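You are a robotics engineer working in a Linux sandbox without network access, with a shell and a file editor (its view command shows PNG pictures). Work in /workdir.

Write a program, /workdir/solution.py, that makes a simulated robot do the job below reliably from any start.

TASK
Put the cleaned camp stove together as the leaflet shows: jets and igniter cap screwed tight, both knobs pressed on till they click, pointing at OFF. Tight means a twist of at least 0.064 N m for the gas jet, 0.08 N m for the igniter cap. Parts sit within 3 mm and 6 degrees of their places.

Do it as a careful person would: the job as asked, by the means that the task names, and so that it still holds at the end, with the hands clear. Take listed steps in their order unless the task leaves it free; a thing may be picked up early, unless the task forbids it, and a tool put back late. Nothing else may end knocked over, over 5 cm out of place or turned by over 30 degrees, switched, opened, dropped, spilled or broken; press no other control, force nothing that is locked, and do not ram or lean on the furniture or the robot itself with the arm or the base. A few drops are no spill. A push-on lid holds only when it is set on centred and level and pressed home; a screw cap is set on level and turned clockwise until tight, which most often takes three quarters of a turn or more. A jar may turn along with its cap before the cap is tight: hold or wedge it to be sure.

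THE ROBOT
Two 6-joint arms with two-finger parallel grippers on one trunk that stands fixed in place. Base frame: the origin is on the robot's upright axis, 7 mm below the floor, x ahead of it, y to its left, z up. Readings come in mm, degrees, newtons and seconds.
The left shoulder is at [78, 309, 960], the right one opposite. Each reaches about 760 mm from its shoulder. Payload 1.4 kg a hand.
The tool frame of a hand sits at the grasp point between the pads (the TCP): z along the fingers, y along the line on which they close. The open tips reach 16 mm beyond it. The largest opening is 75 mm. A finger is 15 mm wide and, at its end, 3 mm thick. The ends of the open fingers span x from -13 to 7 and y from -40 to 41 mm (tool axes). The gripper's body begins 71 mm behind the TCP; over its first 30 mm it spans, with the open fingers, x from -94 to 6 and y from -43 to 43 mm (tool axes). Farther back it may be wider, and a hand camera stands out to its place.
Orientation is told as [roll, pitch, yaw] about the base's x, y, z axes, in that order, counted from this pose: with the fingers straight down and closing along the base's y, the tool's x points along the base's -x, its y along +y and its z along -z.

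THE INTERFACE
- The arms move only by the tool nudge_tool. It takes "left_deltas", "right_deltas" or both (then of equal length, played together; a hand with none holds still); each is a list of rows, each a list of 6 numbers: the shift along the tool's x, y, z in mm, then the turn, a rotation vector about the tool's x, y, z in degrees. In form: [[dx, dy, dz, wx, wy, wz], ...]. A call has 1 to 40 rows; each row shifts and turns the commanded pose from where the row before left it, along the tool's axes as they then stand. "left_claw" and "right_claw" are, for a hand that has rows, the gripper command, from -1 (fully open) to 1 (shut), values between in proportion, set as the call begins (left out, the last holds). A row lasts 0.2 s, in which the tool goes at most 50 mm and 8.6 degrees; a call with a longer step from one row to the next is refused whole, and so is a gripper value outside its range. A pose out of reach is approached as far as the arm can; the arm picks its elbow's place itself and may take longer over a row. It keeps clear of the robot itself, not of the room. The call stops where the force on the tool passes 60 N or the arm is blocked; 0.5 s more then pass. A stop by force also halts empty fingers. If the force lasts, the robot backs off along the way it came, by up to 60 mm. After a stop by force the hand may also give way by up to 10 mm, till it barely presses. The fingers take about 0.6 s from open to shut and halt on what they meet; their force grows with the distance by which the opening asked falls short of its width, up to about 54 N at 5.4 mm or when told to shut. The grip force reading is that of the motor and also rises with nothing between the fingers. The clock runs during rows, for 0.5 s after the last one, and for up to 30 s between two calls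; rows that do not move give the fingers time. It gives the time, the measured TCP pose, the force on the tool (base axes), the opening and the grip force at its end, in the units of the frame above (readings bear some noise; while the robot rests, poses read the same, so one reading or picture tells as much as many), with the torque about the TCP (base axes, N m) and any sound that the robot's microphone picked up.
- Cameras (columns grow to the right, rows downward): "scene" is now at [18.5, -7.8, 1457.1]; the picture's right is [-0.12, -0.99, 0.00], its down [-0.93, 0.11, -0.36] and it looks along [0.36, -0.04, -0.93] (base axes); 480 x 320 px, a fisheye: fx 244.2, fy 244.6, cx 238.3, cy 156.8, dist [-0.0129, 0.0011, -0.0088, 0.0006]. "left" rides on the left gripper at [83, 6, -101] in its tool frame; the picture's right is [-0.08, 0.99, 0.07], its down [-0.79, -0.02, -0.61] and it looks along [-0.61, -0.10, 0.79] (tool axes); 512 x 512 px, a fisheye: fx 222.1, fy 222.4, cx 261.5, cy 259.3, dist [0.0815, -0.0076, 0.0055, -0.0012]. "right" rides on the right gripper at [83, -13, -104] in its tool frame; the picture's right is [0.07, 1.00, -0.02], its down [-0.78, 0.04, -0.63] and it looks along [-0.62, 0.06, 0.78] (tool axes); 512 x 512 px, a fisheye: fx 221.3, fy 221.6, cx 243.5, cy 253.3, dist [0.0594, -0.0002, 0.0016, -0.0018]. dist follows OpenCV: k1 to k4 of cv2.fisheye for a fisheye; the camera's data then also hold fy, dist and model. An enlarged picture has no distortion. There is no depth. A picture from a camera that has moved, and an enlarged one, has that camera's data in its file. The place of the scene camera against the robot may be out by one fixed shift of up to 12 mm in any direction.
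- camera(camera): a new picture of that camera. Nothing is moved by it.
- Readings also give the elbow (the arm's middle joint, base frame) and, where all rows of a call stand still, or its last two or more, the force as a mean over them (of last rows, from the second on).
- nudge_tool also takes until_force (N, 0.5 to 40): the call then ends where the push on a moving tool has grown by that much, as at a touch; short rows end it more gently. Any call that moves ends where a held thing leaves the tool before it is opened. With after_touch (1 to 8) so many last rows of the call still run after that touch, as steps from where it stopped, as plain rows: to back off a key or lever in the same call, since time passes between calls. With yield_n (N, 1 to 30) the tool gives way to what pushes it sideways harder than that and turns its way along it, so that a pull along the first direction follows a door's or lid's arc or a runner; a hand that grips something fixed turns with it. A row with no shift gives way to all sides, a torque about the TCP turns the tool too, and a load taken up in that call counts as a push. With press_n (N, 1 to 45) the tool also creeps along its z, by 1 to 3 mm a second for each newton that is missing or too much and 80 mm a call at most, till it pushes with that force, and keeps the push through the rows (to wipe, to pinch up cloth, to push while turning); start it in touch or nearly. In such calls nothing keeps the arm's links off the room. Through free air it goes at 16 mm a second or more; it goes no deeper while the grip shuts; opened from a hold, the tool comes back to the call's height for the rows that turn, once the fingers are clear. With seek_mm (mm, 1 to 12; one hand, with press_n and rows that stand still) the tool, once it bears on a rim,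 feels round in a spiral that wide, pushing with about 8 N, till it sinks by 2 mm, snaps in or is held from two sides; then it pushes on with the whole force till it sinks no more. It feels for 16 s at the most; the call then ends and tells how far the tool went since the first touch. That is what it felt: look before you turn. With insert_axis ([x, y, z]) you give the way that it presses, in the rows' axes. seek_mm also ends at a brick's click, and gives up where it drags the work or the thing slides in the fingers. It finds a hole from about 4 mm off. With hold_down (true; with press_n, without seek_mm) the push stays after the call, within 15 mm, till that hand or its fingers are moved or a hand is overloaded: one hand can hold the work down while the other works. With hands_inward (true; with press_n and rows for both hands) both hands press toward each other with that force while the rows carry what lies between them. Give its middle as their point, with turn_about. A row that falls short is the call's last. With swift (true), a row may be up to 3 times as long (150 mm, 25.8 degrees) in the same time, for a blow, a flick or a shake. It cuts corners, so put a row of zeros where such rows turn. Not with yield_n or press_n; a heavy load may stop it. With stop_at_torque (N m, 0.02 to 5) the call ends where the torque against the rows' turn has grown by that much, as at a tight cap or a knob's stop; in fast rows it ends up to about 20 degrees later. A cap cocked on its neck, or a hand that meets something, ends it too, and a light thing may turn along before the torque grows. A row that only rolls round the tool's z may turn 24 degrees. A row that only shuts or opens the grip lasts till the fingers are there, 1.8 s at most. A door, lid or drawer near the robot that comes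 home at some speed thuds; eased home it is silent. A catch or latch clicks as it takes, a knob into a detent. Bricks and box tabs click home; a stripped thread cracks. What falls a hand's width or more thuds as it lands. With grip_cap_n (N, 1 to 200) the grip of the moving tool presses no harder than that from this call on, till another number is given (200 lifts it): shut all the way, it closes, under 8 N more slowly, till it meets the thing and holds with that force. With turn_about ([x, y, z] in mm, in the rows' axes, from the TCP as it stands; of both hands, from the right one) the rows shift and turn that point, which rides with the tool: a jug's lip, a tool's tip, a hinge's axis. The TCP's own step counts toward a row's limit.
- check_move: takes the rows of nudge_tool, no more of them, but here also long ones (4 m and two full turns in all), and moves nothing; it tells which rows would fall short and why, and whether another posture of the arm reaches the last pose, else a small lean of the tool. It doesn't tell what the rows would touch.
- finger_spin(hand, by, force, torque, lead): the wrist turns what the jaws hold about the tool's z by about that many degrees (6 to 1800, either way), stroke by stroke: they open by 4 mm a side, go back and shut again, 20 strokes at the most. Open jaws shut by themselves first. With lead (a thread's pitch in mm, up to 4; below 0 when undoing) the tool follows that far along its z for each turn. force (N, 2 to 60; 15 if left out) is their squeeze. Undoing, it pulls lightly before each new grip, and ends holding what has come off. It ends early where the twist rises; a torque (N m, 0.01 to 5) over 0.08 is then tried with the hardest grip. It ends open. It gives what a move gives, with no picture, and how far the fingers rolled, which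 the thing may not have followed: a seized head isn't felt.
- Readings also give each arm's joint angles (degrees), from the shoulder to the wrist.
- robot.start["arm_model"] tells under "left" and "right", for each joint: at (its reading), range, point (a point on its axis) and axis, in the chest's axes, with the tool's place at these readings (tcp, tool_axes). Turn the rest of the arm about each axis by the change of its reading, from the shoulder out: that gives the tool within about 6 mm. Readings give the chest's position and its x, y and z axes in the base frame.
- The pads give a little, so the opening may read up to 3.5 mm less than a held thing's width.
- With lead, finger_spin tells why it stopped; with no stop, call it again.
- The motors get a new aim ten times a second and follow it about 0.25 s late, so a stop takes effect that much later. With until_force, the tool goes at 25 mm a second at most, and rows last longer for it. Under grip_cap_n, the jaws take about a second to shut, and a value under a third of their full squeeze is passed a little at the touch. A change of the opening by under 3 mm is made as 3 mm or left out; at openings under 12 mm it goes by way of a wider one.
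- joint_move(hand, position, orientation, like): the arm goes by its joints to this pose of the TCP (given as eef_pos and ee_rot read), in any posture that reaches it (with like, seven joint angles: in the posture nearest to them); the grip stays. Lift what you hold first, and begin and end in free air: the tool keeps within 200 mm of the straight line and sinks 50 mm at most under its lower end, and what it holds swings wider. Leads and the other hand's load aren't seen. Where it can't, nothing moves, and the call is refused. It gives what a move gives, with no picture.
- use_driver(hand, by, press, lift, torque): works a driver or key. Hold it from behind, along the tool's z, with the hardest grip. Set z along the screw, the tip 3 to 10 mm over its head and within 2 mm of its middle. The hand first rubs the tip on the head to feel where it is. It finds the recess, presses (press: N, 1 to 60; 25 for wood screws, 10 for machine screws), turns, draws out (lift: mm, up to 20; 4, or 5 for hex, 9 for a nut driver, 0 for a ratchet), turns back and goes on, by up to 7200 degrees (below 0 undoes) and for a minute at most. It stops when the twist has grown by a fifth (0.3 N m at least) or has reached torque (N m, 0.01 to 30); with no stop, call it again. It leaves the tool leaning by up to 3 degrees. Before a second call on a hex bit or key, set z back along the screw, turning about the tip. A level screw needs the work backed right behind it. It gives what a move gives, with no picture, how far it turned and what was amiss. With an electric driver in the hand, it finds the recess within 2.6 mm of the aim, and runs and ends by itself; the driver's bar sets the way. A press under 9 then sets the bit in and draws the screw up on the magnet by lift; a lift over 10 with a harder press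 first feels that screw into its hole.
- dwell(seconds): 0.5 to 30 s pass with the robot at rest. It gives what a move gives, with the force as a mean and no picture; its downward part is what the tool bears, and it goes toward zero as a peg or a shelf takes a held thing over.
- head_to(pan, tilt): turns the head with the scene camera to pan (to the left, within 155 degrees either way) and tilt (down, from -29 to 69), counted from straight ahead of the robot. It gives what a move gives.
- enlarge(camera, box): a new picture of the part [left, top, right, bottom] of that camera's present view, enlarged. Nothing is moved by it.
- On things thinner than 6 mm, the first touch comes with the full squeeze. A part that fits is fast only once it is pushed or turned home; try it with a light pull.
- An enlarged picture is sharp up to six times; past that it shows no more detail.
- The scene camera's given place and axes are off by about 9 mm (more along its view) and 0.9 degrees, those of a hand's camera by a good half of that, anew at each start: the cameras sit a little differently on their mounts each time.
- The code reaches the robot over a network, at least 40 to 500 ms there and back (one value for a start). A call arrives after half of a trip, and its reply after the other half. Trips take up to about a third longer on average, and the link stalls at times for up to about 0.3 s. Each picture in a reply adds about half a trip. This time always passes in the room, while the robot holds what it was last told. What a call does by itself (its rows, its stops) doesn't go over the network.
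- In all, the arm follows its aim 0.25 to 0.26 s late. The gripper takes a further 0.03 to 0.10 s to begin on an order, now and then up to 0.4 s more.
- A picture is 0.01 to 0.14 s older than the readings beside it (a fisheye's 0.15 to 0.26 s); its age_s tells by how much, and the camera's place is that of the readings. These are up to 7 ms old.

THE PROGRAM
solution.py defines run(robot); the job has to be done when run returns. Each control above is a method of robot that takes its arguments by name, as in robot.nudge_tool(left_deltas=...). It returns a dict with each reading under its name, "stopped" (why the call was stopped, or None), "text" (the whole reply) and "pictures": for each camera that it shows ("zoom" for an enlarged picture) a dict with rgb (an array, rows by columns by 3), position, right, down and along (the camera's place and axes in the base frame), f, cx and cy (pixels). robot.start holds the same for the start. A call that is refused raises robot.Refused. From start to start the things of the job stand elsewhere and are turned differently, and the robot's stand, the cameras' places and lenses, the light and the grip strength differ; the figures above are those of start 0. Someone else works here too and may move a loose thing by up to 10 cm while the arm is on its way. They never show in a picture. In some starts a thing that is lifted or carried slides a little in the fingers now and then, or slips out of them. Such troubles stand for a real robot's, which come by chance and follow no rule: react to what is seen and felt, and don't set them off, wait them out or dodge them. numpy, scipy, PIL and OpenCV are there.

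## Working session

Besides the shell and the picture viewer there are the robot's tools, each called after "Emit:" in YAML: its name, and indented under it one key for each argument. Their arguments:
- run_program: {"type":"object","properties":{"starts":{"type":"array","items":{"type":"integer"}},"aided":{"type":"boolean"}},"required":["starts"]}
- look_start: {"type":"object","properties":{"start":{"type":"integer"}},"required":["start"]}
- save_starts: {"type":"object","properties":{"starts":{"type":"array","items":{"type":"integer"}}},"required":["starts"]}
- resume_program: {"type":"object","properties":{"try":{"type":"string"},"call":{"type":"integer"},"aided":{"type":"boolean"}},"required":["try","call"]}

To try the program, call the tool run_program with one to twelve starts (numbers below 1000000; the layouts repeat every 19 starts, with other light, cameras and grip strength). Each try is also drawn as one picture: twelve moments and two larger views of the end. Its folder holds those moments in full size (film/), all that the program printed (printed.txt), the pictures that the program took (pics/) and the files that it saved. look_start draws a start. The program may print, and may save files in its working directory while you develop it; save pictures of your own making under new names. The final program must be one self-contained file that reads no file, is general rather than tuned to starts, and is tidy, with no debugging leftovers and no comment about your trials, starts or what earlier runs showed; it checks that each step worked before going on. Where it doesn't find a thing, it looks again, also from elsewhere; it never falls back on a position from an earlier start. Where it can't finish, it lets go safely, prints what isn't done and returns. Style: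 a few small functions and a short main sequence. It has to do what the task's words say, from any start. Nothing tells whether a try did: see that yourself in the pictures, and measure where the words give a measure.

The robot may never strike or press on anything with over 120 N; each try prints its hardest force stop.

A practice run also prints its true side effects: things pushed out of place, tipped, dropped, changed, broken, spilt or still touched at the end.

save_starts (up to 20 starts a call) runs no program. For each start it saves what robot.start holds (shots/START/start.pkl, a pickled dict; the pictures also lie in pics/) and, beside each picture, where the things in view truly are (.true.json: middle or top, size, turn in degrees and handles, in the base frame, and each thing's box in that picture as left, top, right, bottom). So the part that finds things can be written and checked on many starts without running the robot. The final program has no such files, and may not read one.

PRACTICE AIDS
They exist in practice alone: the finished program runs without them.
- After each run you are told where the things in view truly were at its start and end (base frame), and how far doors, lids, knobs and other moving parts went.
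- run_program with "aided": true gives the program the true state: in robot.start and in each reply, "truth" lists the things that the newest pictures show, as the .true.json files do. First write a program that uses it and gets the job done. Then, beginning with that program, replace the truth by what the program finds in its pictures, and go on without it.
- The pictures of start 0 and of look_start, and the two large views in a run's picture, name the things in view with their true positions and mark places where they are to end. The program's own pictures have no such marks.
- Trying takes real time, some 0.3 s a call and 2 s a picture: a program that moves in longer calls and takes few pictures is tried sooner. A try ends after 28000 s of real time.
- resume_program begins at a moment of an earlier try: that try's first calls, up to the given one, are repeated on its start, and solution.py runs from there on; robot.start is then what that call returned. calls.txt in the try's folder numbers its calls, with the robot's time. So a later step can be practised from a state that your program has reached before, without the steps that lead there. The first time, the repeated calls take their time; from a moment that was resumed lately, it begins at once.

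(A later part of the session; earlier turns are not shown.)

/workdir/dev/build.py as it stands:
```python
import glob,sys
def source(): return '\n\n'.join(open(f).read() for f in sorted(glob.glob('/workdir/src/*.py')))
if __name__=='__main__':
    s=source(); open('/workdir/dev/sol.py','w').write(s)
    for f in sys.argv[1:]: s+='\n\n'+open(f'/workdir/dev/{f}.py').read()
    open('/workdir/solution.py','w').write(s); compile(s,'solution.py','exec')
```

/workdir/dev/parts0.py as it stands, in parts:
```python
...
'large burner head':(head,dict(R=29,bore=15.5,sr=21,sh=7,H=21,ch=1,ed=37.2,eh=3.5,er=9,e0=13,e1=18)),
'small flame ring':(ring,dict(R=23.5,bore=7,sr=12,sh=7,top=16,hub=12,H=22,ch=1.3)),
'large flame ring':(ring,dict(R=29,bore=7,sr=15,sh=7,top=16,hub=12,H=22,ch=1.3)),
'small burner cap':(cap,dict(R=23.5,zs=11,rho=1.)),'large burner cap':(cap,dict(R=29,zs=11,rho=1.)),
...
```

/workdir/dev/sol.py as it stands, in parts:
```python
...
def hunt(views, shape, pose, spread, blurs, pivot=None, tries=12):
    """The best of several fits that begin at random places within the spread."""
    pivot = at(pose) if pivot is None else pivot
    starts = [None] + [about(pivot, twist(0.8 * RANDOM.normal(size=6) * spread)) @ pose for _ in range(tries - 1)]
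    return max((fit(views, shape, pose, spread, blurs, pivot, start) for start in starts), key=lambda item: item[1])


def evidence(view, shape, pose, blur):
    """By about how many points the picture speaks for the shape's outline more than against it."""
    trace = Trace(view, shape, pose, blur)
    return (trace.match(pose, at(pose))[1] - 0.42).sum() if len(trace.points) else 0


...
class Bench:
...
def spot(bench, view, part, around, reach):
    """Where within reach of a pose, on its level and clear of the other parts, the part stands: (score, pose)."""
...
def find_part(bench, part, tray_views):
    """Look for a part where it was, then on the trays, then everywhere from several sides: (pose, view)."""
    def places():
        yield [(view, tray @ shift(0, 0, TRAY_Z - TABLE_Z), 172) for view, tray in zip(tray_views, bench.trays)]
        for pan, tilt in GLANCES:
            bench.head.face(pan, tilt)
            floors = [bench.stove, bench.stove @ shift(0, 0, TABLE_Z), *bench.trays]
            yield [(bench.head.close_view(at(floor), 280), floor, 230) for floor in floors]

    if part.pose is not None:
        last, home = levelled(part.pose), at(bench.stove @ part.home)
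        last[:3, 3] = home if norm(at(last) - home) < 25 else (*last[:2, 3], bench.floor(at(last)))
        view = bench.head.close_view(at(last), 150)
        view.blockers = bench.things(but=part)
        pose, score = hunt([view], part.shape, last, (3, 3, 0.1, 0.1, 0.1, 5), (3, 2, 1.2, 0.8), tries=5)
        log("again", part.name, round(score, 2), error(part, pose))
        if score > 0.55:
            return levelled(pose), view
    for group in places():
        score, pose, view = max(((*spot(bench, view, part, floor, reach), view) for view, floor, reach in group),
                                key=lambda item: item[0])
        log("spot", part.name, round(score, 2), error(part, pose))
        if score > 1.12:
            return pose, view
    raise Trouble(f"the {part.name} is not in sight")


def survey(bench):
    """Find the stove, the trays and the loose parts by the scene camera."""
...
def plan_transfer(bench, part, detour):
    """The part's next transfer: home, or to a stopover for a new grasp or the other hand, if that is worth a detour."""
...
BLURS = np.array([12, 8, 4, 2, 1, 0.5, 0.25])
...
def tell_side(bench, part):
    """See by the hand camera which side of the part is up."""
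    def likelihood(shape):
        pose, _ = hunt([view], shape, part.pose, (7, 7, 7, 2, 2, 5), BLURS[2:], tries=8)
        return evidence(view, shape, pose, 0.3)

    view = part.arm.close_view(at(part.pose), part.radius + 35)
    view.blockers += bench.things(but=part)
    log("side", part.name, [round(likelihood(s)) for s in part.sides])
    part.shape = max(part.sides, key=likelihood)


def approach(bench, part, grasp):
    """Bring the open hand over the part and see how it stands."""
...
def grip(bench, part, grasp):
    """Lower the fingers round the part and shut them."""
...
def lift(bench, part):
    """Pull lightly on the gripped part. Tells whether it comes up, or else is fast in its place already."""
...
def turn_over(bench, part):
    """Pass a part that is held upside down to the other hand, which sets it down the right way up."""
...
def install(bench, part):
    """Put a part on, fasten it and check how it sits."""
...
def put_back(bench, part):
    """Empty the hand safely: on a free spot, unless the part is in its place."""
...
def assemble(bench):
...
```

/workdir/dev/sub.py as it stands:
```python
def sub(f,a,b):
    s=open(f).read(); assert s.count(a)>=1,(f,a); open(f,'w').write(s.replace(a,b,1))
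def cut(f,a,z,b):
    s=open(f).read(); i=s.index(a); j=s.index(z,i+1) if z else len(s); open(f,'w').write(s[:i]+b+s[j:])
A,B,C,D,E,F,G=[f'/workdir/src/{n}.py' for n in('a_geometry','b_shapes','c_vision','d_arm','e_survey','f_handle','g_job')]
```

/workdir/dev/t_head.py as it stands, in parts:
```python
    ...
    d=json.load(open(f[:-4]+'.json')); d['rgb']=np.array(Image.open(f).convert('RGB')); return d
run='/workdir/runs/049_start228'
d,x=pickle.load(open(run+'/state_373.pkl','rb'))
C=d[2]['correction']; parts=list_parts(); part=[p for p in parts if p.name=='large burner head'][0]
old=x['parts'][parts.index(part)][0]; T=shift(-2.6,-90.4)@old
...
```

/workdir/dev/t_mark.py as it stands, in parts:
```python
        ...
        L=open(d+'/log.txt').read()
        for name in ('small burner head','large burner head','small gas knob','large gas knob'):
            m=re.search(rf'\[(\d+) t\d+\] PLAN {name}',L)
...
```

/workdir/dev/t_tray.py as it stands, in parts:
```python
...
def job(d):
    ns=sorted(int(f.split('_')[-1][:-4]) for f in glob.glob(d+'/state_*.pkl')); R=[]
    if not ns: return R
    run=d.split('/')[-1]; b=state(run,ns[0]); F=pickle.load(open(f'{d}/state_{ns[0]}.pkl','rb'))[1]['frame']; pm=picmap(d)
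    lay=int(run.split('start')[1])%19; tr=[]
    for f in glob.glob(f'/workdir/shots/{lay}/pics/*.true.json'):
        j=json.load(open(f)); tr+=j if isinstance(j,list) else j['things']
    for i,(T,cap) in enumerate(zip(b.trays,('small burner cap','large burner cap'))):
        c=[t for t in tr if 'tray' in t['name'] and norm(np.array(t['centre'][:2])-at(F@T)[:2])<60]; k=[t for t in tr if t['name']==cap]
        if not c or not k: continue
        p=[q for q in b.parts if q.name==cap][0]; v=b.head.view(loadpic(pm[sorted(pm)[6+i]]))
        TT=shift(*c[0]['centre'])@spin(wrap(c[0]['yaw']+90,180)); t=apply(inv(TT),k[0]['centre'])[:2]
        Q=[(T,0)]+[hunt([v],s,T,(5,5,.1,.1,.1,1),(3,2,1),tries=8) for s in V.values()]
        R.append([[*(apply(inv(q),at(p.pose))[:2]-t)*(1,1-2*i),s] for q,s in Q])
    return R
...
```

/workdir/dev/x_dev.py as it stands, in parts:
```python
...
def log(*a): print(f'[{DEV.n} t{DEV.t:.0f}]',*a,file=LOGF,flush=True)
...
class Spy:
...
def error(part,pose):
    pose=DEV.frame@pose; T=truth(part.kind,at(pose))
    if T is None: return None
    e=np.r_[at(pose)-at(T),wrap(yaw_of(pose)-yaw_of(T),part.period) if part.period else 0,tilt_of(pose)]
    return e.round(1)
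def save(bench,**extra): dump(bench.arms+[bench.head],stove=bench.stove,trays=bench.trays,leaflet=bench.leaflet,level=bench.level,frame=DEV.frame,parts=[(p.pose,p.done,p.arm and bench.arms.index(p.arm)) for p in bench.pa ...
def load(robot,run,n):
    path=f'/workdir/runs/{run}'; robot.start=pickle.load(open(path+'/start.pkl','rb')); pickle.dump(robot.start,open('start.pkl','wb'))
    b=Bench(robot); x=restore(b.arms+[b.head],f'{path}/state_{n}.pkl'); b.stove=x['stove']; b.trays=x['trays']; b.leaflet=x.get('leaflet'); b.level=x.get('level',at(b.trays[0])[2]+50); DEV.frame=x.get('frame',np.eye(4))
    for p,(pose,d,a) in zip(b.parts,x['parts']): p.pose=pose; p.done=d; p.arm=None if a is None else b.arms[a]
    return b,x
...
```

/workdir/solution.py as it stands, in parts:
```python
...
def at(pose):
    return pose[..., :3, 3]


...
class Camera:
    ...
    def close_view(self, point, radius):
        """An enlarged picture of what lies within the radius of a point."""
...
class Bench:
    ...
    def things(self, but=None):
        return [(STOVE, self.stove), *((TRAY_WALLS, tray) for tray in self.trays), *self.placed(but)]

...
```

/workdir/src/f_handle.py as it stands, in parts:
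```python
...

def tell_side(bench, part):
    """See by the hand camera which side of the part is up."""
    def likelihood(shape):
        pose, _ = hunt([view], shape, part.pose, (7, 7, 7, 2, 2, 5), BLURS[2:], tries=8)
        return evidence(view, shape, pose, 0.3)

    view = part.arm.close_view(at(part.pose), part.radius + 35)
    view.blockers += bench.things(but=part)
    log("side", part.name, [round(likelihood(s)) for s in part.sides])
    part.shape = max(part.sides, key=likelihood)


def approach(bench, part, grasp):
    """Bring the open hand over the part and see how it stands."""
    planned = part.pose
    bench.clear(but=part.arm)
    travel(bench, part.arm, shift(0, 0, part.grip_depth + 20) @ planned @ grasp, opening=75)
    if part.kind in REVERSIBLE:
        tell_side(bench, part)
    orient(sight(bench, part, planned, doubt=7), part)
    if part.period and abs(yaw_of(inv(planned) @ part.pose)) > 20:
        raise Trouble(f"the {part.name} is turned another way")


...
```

View /tmp/m.png

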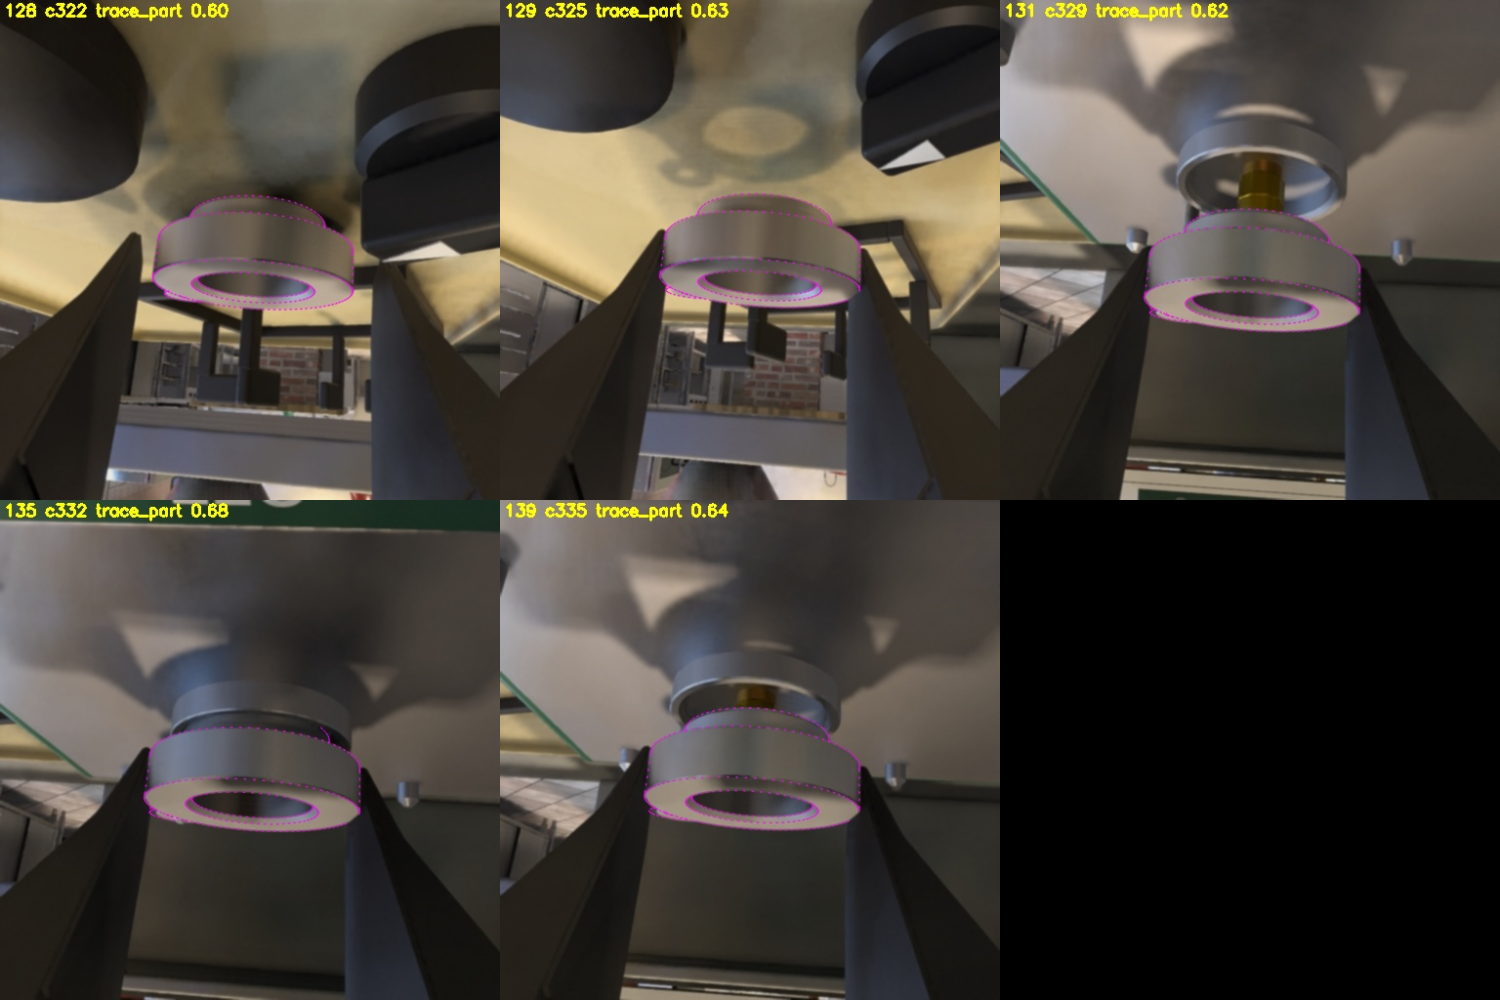

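```bash
cd /workdir && PYTHONPATH=dev python3 - <<'E'
from sub import *
sub(E,'''    for group in places():
        score, pose, view = max(((*spot(bench, view, part, floor, reach), view) for view, floor, reach in group),
                                key=lambda item: item[0])
        log("spot", part.name, round(score, 2), error(part, pose))
        if score > 1.12:
            return pose, view
''','''    for group in places():
        for side in part.sides:
            part.shape = side
            score, pose, view = max(((*spot(bench, view, part, floor, reach), view) for view, floor, reach in group),
                                    key=lambda item: item[0])
            log("spot", part.name, round(score, 2), error(part, pose))
            if score > 1.12:
                return pose, view
''')
sub(F,'''    """See by the hand camera which side of the part is up."""
    def likelihood(shape):
        pose, _ = hunt([view], shape, part.pose, (7, 7, 7, 2, 2, 5), BLURS[2:], tries=8)
        return evidence(view, shape, pose, 0.3)
''','''    """See by the hand camera which side of the part is up; the right one, unless the picture speaks for the other."""
    def likelihood(shape):
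        pose, _ = hunt([view], shape, part.pose, (7, 7, 7, 2, 2, 5), BLURS[2:], tries=8)
        return max(evidence(view, shape, pose, 0.3), 0)
''')
E
cat dev/x_c.py; grep -v "fit#" runs/049_start238/log.txt | awk -F'[][ ]' '$2>=44 && $2<=120' | cut -c1-150 | grep -v "again\|stage" | head -40
```

```text
def run(robot):
    robot=Spy(robot); b,x=load(robot,'045_start206',440)
    p=next(p for p in b.parts if p.name=='small burner cap'); install(b,p)
[50 t103] shove 4 [-1.86  2.6   2.32] F [11.5  0.  -3.7] M [0.42 0.27 0.37] lag [ 1.59 -1.95  1.61  5.4  -1.55  1.2 ] open 42.6 ff 58.2
[51 t105] shove 6.0 [-3.99  1.93  1.92] F [11.   0.6 -6.3] M [0.34 0.11 0.17] lag [ 2.05 -1.85  0.99  8.43 -2.34  1.52] open 42.6 ff 58.1
[52 t106] shove 7.9 [-4.31  2.32  1.93] F [16.7  1.  -7.2] M [0.41 0.21 0.26] lag [ 2.47 -2.3   1.5  10.24 -3.23  1.83] open 42.6 ff 57.4
[53 t108] shove 10.1 [-4.81  2.51  1.82] F [14.3  0.9 -7.8] M [0.29 0.03 0.15] lag [ 2.89 -2.47  1.47 12.42 -4.11  2.2 ] open 42.6 ff 57.8
[54 t110] shove 12.3 [-5.41  2.49  2.02] F [18.7  0.  -9.1] M [0.28 0.13 0.26] lag [ 3.29 -2.66  1.63 14.34 -5.14  2.48] open 42.6 ff 57.3
[55 t112] shove 14.4 [-6.52  2.87  1.73] F [ 16.5  -1.6 -10.4] M [ 0.34 -0.06  0.23] lag [ 3.64 -2.87  1.68 16.36 -6.15  2.79] open 42.9 ff 58.5
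[56 t114] shove 16.5 [-8.92  2.91  2.15] F [21.2 -0.3 -9.7] M [ 0.22 -0.15  0.19] lag [ 3.88 -3.01  1.93 17.75 -7.42  2.93] open 42.6 ff 58.0
[57 t115] shove 18.4 [-17.68   1.82   2.54] F [ 18.1  -0.5 -10. ] M [ 0.17 -0.19  0.04] lag [ 3.98 -2.69  1.74 18.08 -8.46  2.95] open 42.6 ff 58.1
[58 t117] shove 19.3 [-26.3    1.39   2.57] F [ 19.6  -0.3 -10.4] M [ 0.1  -0.23 -0.03] lag [ 4.2  -2.83  2.09 17.99 -9.1   2.93] open 42.6 ff 58.0
[59 t119] shove 20.3 [-38.9    0.39   2.88] F [21.  -0.3 -9.9] M [ 0.19 -0.11  0.04] lag [ 4.26 -2.47  1.84 18.04 -9.76  2.68] open 42.6 ff 57.8
[60 t121] shove 20.7 [-51.02  -0.02   3.64] F [ 24.1   0.7 -11.1] M [ 0.14 -0.06  0.  ] lag [ 4.37 -2.44  2.16 17.86 -9.88  2.67] open 42.6 ff 58.1
[61 t122] shove 21.1 [-65.7   -0.97   3.86] F [22.7 -0.3 -9.2] M [ 0.07 -0.25 -0.12] lag [  4.43  -2.07   1.89  17.71 -10.05   2.61] open 42.6 ff 57.8
[62 t124]   TEXT nudge_tool stopped in row 4 (right hand): the held thing left the tool; the commanded pose is now the measured one
[70 t134] stove [np.float64(0.67), np.float64(0.22)]
[118 t205] PULL right [479.69 -39.61 827.26   0.   -20.    40.  ] [-26.   0.   0.]
```

```bash
cd /workdir && cat > dev/x_c.py <<'E'
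def invert(b,p):
    t=plan_transfer(b,p,np.inf); p.arm=t.arm
    approach(b,p,t.grasp); grip(b,p,t.grasp); lift(b,p)
    p.sides=p.sides[::-1]; turn_over(b,p); p.sides=p.sides[::-1]; p.shape=p.sides[0]
def run(robot):
    robot=Spy(robot); b,x=load(robot,'049_start228',373)
    P={p.name:p for p in b.parts}
    try: install(b,P['large burner head'])
    except Trouble as e:
        log('TROUBLE',e); put_back(b,P['large burner head']); survey(b); install(b,P['large burner head'])
    P['large burner head'].done=True
    for n in ('small burner head','large flame ring','small flame ring','large burner cap'):
        log('INVERT',n)
        try: invert(b,P[n])
        except Trouble as e: log('TROUBLE',e); put_back(b,P[n])
    survey(b); save(b)
    assemble(b)
E
python3 dev/build.py x_dev x_c
```

```text
(no output)
```

Emit:
resume_program:
  try: "049_start228"
  call: 373
  aided: true

```text
start 228: the program ran to its end; ended at 1919 s after 789 calls; force stops 0; side effects: none; picture: runs/050_start228/film.png
truly, at the start (base frame, mm): camp stove middle [572.0, -49.0, 795.0], turned 13.0 degrees; small burner head middle [567.0, 199.0, 772.0], turned -14.0 degrees; small flame ring middle [473.0, 224.0, 773.0], turned 39.0 degrees; small burner cap middle [457.0, 306.0, 770.0], turned 98.0 degrees; pan support middle [689.0, 214.0, 789.0], turned 104.0 degrees; large burner head middle [528.0, -342.0, 772.0], turned 40.0 degrees; large flame ring middle [444.0, -347.0, 773.0], turned -77.0 degrees; large burner cap middle [418.0, -458.0, 770.0], turned 165.0 degrees; pan support middle [657.0, -346.0, 789.0], turned -174.0 degrees; gas jet middle [535.0, 154.0, 770.0], turned -117.0 degrees; gas knob middle [458.0, 129.0, 775.0],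 turned -42.0 degrees; gas knob middle [419.0, -276.0, 775.0], turned 147.0 degrees; igniter cap middle [532.0, 295.0, 772.0], turned -23.0 degrees; beige parts tray middle [560.0, -370.0, 764.0], turned -92.0 degrees; beige parts tray middle [594.0, 232.0, 764.0], turned -85.0 degrees
truly, at the end (base frame, mm): camp stove middle [532.0, -49.0, 795.0], turned 13.0 degrees; small burner head middle [451.0, -45.0, 817.0], turned 14.0 degrees; small flame ring middle [448.0, -50.0, 832.0], turned -20.0 degrees; small burner cap middle [449.0, -50.0, 845.0], turned -3.0 degrees; pan support middle [448.0, -50.0, 834.0], turned 13.0 degrees; large burner head middle [611.0, -9.0, 817.0], turned 12.0 degrees; large flame ring middle [609.0, -12.0, 832.0], turned 114.0 degrees; large burner cap middle [610.0, -12.0, 845.0], turned -8.0 degrees; pan support middle [609.0, -13.0, 834.0], turned -167.0 degrees; gas knob middle [472.0, -153.0, 820.0], turned 13.0 degrees; gas knob middle [632.0, -116.0, 820.0], turned 12.0 degrees; igniter cap middle [552.0, -135.0, 817.0], turned -35.0 degrees; beige parts tray middle [560.0, -370.0, 764.0], turned -92.0 degrees; camp stove leaflet middle [818.0, -67.0, 1044.0], turned -92.0 degrees; beige parts tray middle [594.0, 232.0, 764.0], turned -85.0 degrees; green parts tray middle [599.0, -338.0, 504.0], turned -91.0 degrees
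```

```bash
cd /workdir && grep -E "side|MEET|TROUBLE|INVERT|spot|TEXT|LEFT|meet 0|again.*(head|ring|burner cap)" runs/050_start228/log.txt | cut -c1-150
```

```text
[377 t590] side large burner head [0, 0]
[378 t590] TROUBLE the large burner head is not where it was expected
[394 t600] again large flame ring 0.71 [ 0.4  0.3 -0.3  0.   0. ]
[395 t600] again small flame ring 0.68 [ 0.4  1.  -0.3  0.   0. ]
[396 t600] again large burner cap 0.68 [ 0.3 -0.5 -0.3  0.   0. ]
[397 t600] again small burner cap 0.72 [ 1.3  1.4 -0.3  0.   0. ]
[400 t600] again large burner head 0.01 [ 1.  86.2 -0.3 -0.8  0. ]
[400 t600] spot large burner head 1.39 [ 0.5  1.1 -0.3 -0.8  0. ]
[401 t600] again small burner head 0.63 [ 0.4  0.5 -0.3  1.   0. ]
[404 t618] side large burner head [74, 0]
[430 t652] LEFT large burner head gap [ 1.   0.2 -0.3 -0.1 -0.1 -0.5] true [-0.6 -0.3  0.  -1. ] sc [0.66 0.71]
[430 t652] INVERT small burner head
[434 t664] side small burner head [64, 0]
[445 t677] MEET 9.610883051451363 [18.   41.4  74.47 54.7  14.93 91.63] [ 20.94   2.6  125.91 -19.33  58.81  66.39]
[455 t696] meet 0 0.5575462309131639 [ 1.25 -0.22  0.48  0.16  0.2  -0.22]
[465 t722] INVERT large flame ring
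[468 t726] side large flame ring [78, 27]
[475 t734] MEET 8.795674370718139 [15.73 35.59 80.22 50.95 19.88 89.76] [ 23.31   4.42 125.58 -22.67  60.33  63.04]
[485 t752] meet 0 0.5972966066943105 [ 2.31  0.78 -0.29 -0.44 -0.71 -0.08]
[495 t780] INVERT small flame ring
[498 t784] side small flame ring [66, 49]
[507 t794] MEET 10.506243911838933 [18.1  38.92 76.45 48.49 19.47 86.2 ] [ 18.74  15.67 138.79 -71.23  53.09  74.91]
[517 t815] meet 0 0.6186779121486287 [ 1.48 -0.37  0.43 -0.18 -0.29 -0.22]
[527 t840] INVERT large burner cap
[530 t844] side large burner cap [26, 2]
[541 t857] MEET 8.7863217904844 [15.52 40.41 72.22 64.01 19.58 83.97] [ 23.89   5.21 124.7  -21.4   61.4   67.21]
[551 t875] meet 0 0.6058420722557559 [-0.6  -0.51  0.55  0.14  0.23  0.31]
[575 t904] again large flame ring 0.57 [ 0.9  0.3 -0.3  0.   0. ]
[576 t904] again small flame ring 0.62 [ 0.3  0.3 -0.3  0.   0. ]
[577 t904] again large burner cap 0.73 [ 2.8  2.1 -0.3  0.   0. ]
[578 t904] again small burner cap 0.72 [ 1.3  1.4 -0.3  0.   0. ]
[581 t904] again small burner head 0.61 [  3.7   3.7  -0.  -90.9   0. ]
[584 t926] side small burner head [51, 80]
[593 t938] MEET 9.453111399314336 [ 18.45  19.33 119.19 -51.94  18.8   -8.37] [ 16.65  27.42 121.67 -65.46  31.55  84.73]
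[603 t960] meet 0 0.6423369693894309 [ 0.28 -0.43  0.01  0.11  0.45  0.16]
[608 t975] TROUBLE the left hand has not taken the small burner head
[629 t994] again large flame ring 0.56 [ 0.8  0.2 -0.3  0.   0. ]
[630 t994] again small flame ring 0.62 [ 0.2  0.4 -0.3  0.   0. ]
[631 t994] again large burner cap 0.73 [ 2.8  2.1 -0.3  0.   0. ]
[632 t994] again small burner cap 0.72 [ 1.3  1.4 -0.3  0.   0. ]
[635 t994] again small burner head 0.61 [  7.8  -0.8  -0.3 -89.8   0. ]
[638 t1015] side small burner head [23, 64]
[645 t1025] MEET 9.459291278567939 [ 18.59  19.63 118.44 -50.53  18.27  -9.64] [ 16.65  27.46 121.68 -65.68  31.54  84.54]
[655 t1047] meet 0 0.5659665839676644 [ 1.1  -0.2  -1.23 -0.    0.26  0.21]
[668 t1080] side small burner head [54, 0]
[686 t1104] LEFT small burner head gap [ 0.3 -0.8  0.1  0.1  0.4  1.1] true [ 0.3 -0.7  0.   1. ] sc [0.58 0.58]
[689 t1112] side large flame ring [16, 48]
[696 t1120] MEET 9.019503774941075 [17.8  40.62 72.46 58.59 19.95 90.6 ] [ 20.58   2.1  126.15 -18.98  58.48  66.33]
[704 t1143] TROUBLE the right hand does not see the large flame ring
[725 t1164] again large flame ring 0.68 [ 1.1  0.9 -0.3  0.   0. ]
[726 t1164] again small flame ring 0.62 [ 0.2  0.3 -0.3  0.   0. ]
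[727 t1164] again large burner cap 0.73 [ 2.8  2.1 -0.3  0.   0. ]
[728 t1164] again small burner cap 0.72 [ 1.4  1.4 -0.3  0.   0. ]
[733 t1178] side large flame ring [14, 48]
[742 t1189] MEET 9.300545855637775 [17.66 45.52 63.43 72.13 19.96 85.4 ] [ 20.59   2.05 125.73 -17.17  58.95  70.27]
[752 t1207] meet 0 0.6940447100946493 [ 0.7   0.05  0.34 -0.08  0.47 -0.23]
[765 t1236] side large flame ring [76, 22]
[785 t1263] LEFT large flame ring gap [-0.5  0.4 -1.3 -0.1 -0.2  0. ] true [ -0.8  -0.1  -0.7 101. ] sc [0.66 0.71]
[788 t1270] side small flame ring [43, 57]
[799 t1282] MEET 10.499642708798158 [ 20.3   19.67 131.82 -68.77  49.32  69.58] [15.18 44.34 70.6  57.5  13.18 71.49]
[809 t1299] meet 0 0.6141805259890897 [-2.06 -0.8  -0.02  0.04  0.35 -0.26]
[822 t1331] side small flame ring [58, 42]
[842 t1358] LEFT small flame ring gap [ 0.7  0.  -0.5  0.4 -0.  -0. ] true [ -0.1  -0.4  -0.7 -33. ] sc [0.68 0.62]
[845 t1366] side large burner cap [47, 48]
[852 t1374] MEET 9.28790319421357 [17.71 45.22 64.42 71.05 19.71 86.26] [ 21.2    2.88 125.28 -17.59  59.55  70.76]
[862 t1392] meet 0 0.6810819582338414 [ 0.62 -0.86  1.69  0.08  0.24 -0.35]
[875 t1420] side large burner cap [42, 18]
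[897 t1452] LEFT large burner cap gap [ 2.3  1.  -1.  -0.  -1.3 -0. ] true [  1.3   0.4  -0.7 -21. ] sc [0.4  0.41]
[901 t1462] side small burner cap [40, 23]
[919 t1489] LEFT small burner cap gap [ 0.6 -0.2 -0.7 -0.6 -0.3  0. ] true [ -0.1  -0.4  -0.7 -16. ] sc [0.67 0.62]
[940 t1523] LEFT large pan support gap [-0.1  0.1  0.2  0.   0.1  0. ] true [   0.2   -0.3    0.  -180. ] sc [0.68 0.69]
[965 t1568] LEFT small pan support gap [-0.1  0.3  0.1  0.   0.1  0.2] true [-1.  -0.2  0.  -0. ] sc [0.7  0.73]
[1068 t1752] LEFT igniter cap gap [ 0.4  0.8 -0.1  0.2  0.2 -0. ] true [  0.1  -0.6   0.  -48. ] sc [0.68 0.69]
[1123 t1852]   TEXT nudge_tool heard: snap
[1127 t1855] LEFT large gas knob gap [-0.   0.1  0.5  0.2 -0.2 -0.2] true [ 0.4 -0.1  0.  -1. ] sc [0.64 0.66]
[1158 t1915]   TEXT nudge_tool heard: snap
[1162 t1918] LEFT small gas knob gap [ 0.3  0.3  0.7 -0.3  0.   0.2] true [ 0.1 -0.1  0.  -0. ] sc [0.72 0.75]
```

View /workdir/runs/050_start228/film.png

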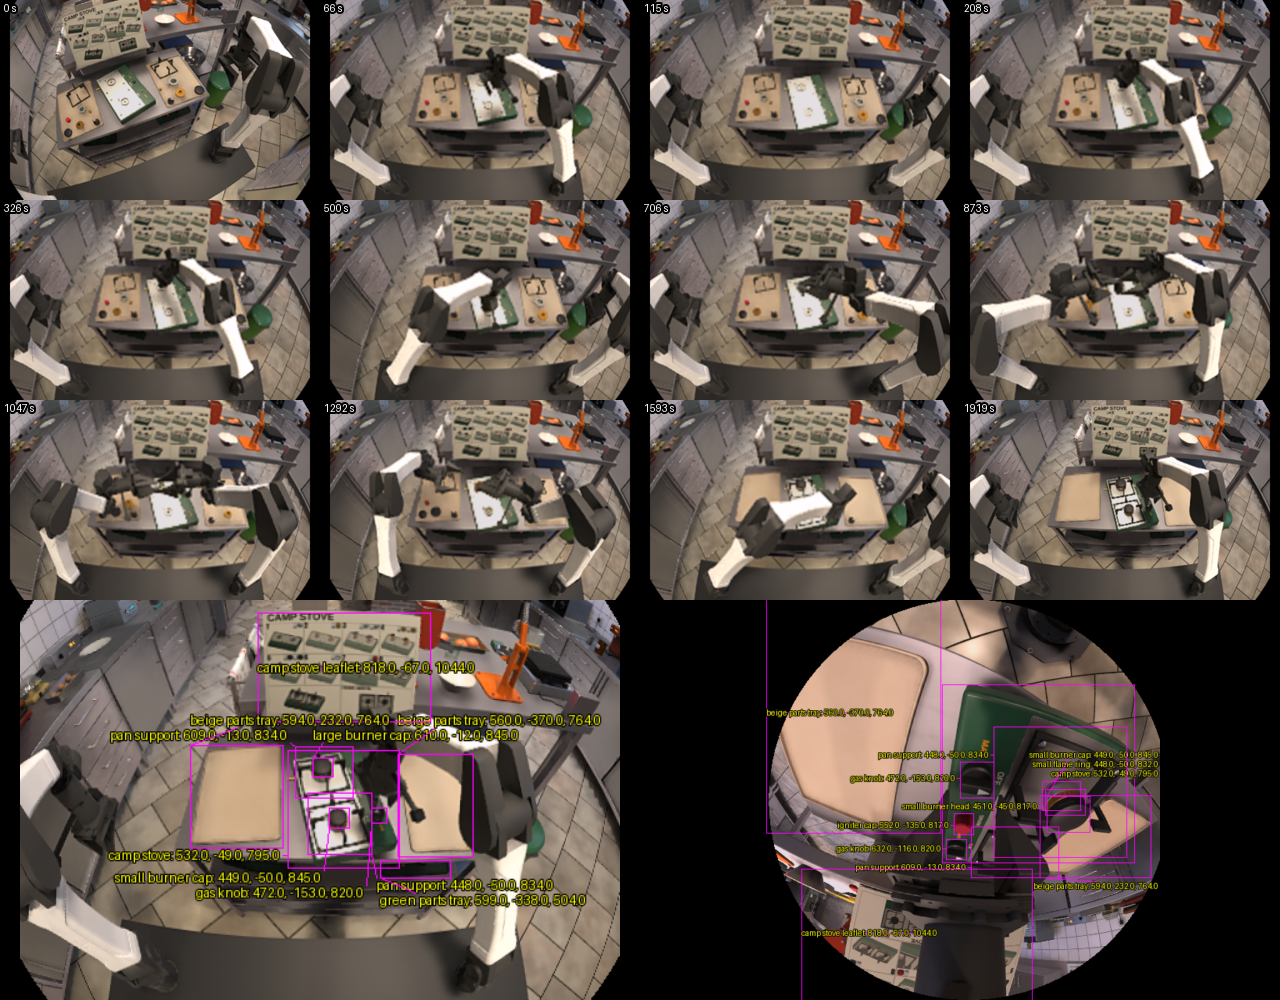

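```bash
cd /workdir && PYTHONPATH=dev python3 - <<'E'
from sub import *
cut(F,'def tell_side','def approach','''def tell_side(bench, part):
    """See by the hand camera which side of the part is up."""
    view = part.arm.close_view(at(part.pose), part.radius + 35)
    view.blockers += bench.things(but=part)
    poses = [hunt([view], side, part.pose, (7, 7, 7, 2, 2, 5), BLURS[2:], tries=8)[0] for side in part.sides]
    upright, inverted = (evidence(view, side, pose, 0.3) for side, pose in zip(part.sides, poses))
    likeness = 8 if part.kind == "burner cap" else 0  # an upturned cap has most of the edges of an upright one
    log("side", part.name, [round(upright), round(inverted)])
    part.shape = part.sides[int(inverted > max(upright - likeness, 0))]


''')
E
grep -n "def approach" src/f_handle.py; cd dev && python3 build.py && python3 final.py; sed -n 1,96p ../solution.py
```

```text
212:def approach(bench, part, grasp):
1715 lines; long: []
once: ['run']
undefined: set()
"""Put the camp stove together in the order of its leaflet.

The scene camera finds the stove and the parts. Each hand camera then fits
known outlines to its pictures, first to calibrate the soft arm against the
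stove, then to guide each part into its place. Lengths are in mm, angles in
degrees, and a pose is a 4 x 4 matrix in the base frame.
"""
from contextlib import suppress
from dataclasses import dataclass
from functools import cached_property, lru_cache
from itertools import accumulate, product

import cv2
import numpy as np
from scipy.optimize import least_squares
from scipy.spatial import ConvexHull, KDTree
from scipy.spatial.transform import Rotation

RANDOM = np.random.default_rng(0)
norm = np.linalg.norm


class Trouble(Exception):
    """A step did not work."""


# ---------------------------------------------------------------- geometry

UP = np.array([0.0, 0.0, 1.0])
FINGERS_DOWN = np.diag([-1.0, 1.0, -1.0, 1.0])


def unit(v):
    return v / np.maximum(norm(v, axis=-1, keepdims=True), 1e-12)


def wrap(angle, period=360):
    return (angle + period / 2) % period - period / 2


def shift(x=0, y=0, z=0):
    pose = np.eye(4)
    pose[:3, 3] = x, y, z
    return pose


def twist(six):
    """The pose, or poses, for a shift followed by a rotation vector."""
    six = np.array(six, float)
    pose = np.zeros(six.shape[:-1] + (4, 4))
    pose[..., :3, :3] = Rotation.from_rotvec(six[..., 3:], degrees=True).as_matrix()
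    pose[..., :3, 3] = six[..., :3]
    pose[..., 3, 3] = 1
    return pose


def untwist(pose):
    return np.r_[pose[:3, 3], Rotation.from_matrix(pose[:3, :3]).as_rotvec(degrees=True)]


def spin(yaw):
    return twist([0, 0, 0, 0, 0, yaw])


def inv(pose):
    return np.linalg.inv(pose)


def apply(pose, points):
    return np.asarray(points) @ pose[:3, :3].T + pose[:3, 3]


def at(pose):
    return pose[..., :3, 3]


def about(point, motion):
    """The motion carried out about a point instead of the origin."""
    return shift(*point) @ motion @ shift(*-point)


def bearing(v):
    return np.degrees(np.arctan2(v[1], v[0]))


def yaw_of(pose):
    return bearing(pose[:, 0])


def tilt_of(pose):
    return np.degrees(np.arccos(np.clip(pose[..., 2, 2], -1, 1)))


def levelled(pose):
    return shift(*at(pose)) @ spin(yaw_of(pose))
```

```bash
cd /workdir && cp solution.py dev/final_051.py && cp -r src dev/src_051 && grep -n "log(\|truth\|open(\|pickle\|# dev" solution.py
```

```text
453:    tint = np.log(view.rgb + 12) @ np.float32(shape.tint)
460:    down, right = np.gradient(np.log(view.rgb + 12), axis=(0, 1))
```

Emit:
run_program:
  starts: [285,286,287,288,289,290,291,292,293,294,295,296]

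```text
start 285: the simulator could not run this start; take another

start 286: the simulator could not run this start; take another

start 287: the simulator could not run this start; take another

start 288: the simulator could not run this start; take another

start 289: the simulator could not run this start; take another

start 290: the simulator could not run this start; take another

start 291: the simulator could not run this start; take another

start 292: the simulator could not run this start; take another

start 293: the simulator could not run this start; take another

start 294: the simulator could not run this start; take another

start 295: the simulator could not run this start; take another

start 296: the simulator could not run this start; take another
```

```bash
cd /workdir; ls -d runs/05* ; ls -la runs/051* 2>/dev/null | head -20; df -h /workdir /tmp; du -sh runs; free -g; ps aux --sort=-%mem | head -8; python3 -c "import solution; print('imports', solution.run)"
```

```text
runs/050_start228
Filesystem      Size  Used Avail Use% Mounted on
/dev/vda        252G   21G   61G  26% /
/dev/vda        252G   21G   61G  26% /
18G	runs
               total        used        free      shared  buff/cache   available
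Mem:               3           0           3           0           0           3
Swap:              0           0           0
USER       PID %CPU %MEM    VSZ   RSS TTY      STAT START   TIME COMMAND
root         1  0.5  0.3  67536 14684 ?        S<Ll 02:28   6:57 /process_api --firecracker-init --addr 0.0.0.0:2024 --max-ws-buffer-size 32768 --block-local-connections --log-vsock-port 5002 --control-vsock-port 5001 --listen-vsock-port 2024 --tcp-readiness-only --auth-required
agent      449  0.0  0.1   6112  5148 ?        Ss   02:28   0:01 bash /dev/fd/3
agent    17488  0.0  0.1   7112  4232 ?        R    21:58   0:00 ps aux --sort=-%mem
agent    17478  0.0  0.0   6112  3344 ?        S    21:58   0:00 bash /dev/fd/3
agent    17489  0.0  0.0   7696  3268 ?        S    21:58   0:00 head -8
agent    17479  0.0  0.0   5852  2984 ?        S    21:58   0:00 bash /dev/fd/3
imports <function run at 0x7f5bf0a92ca0>
```

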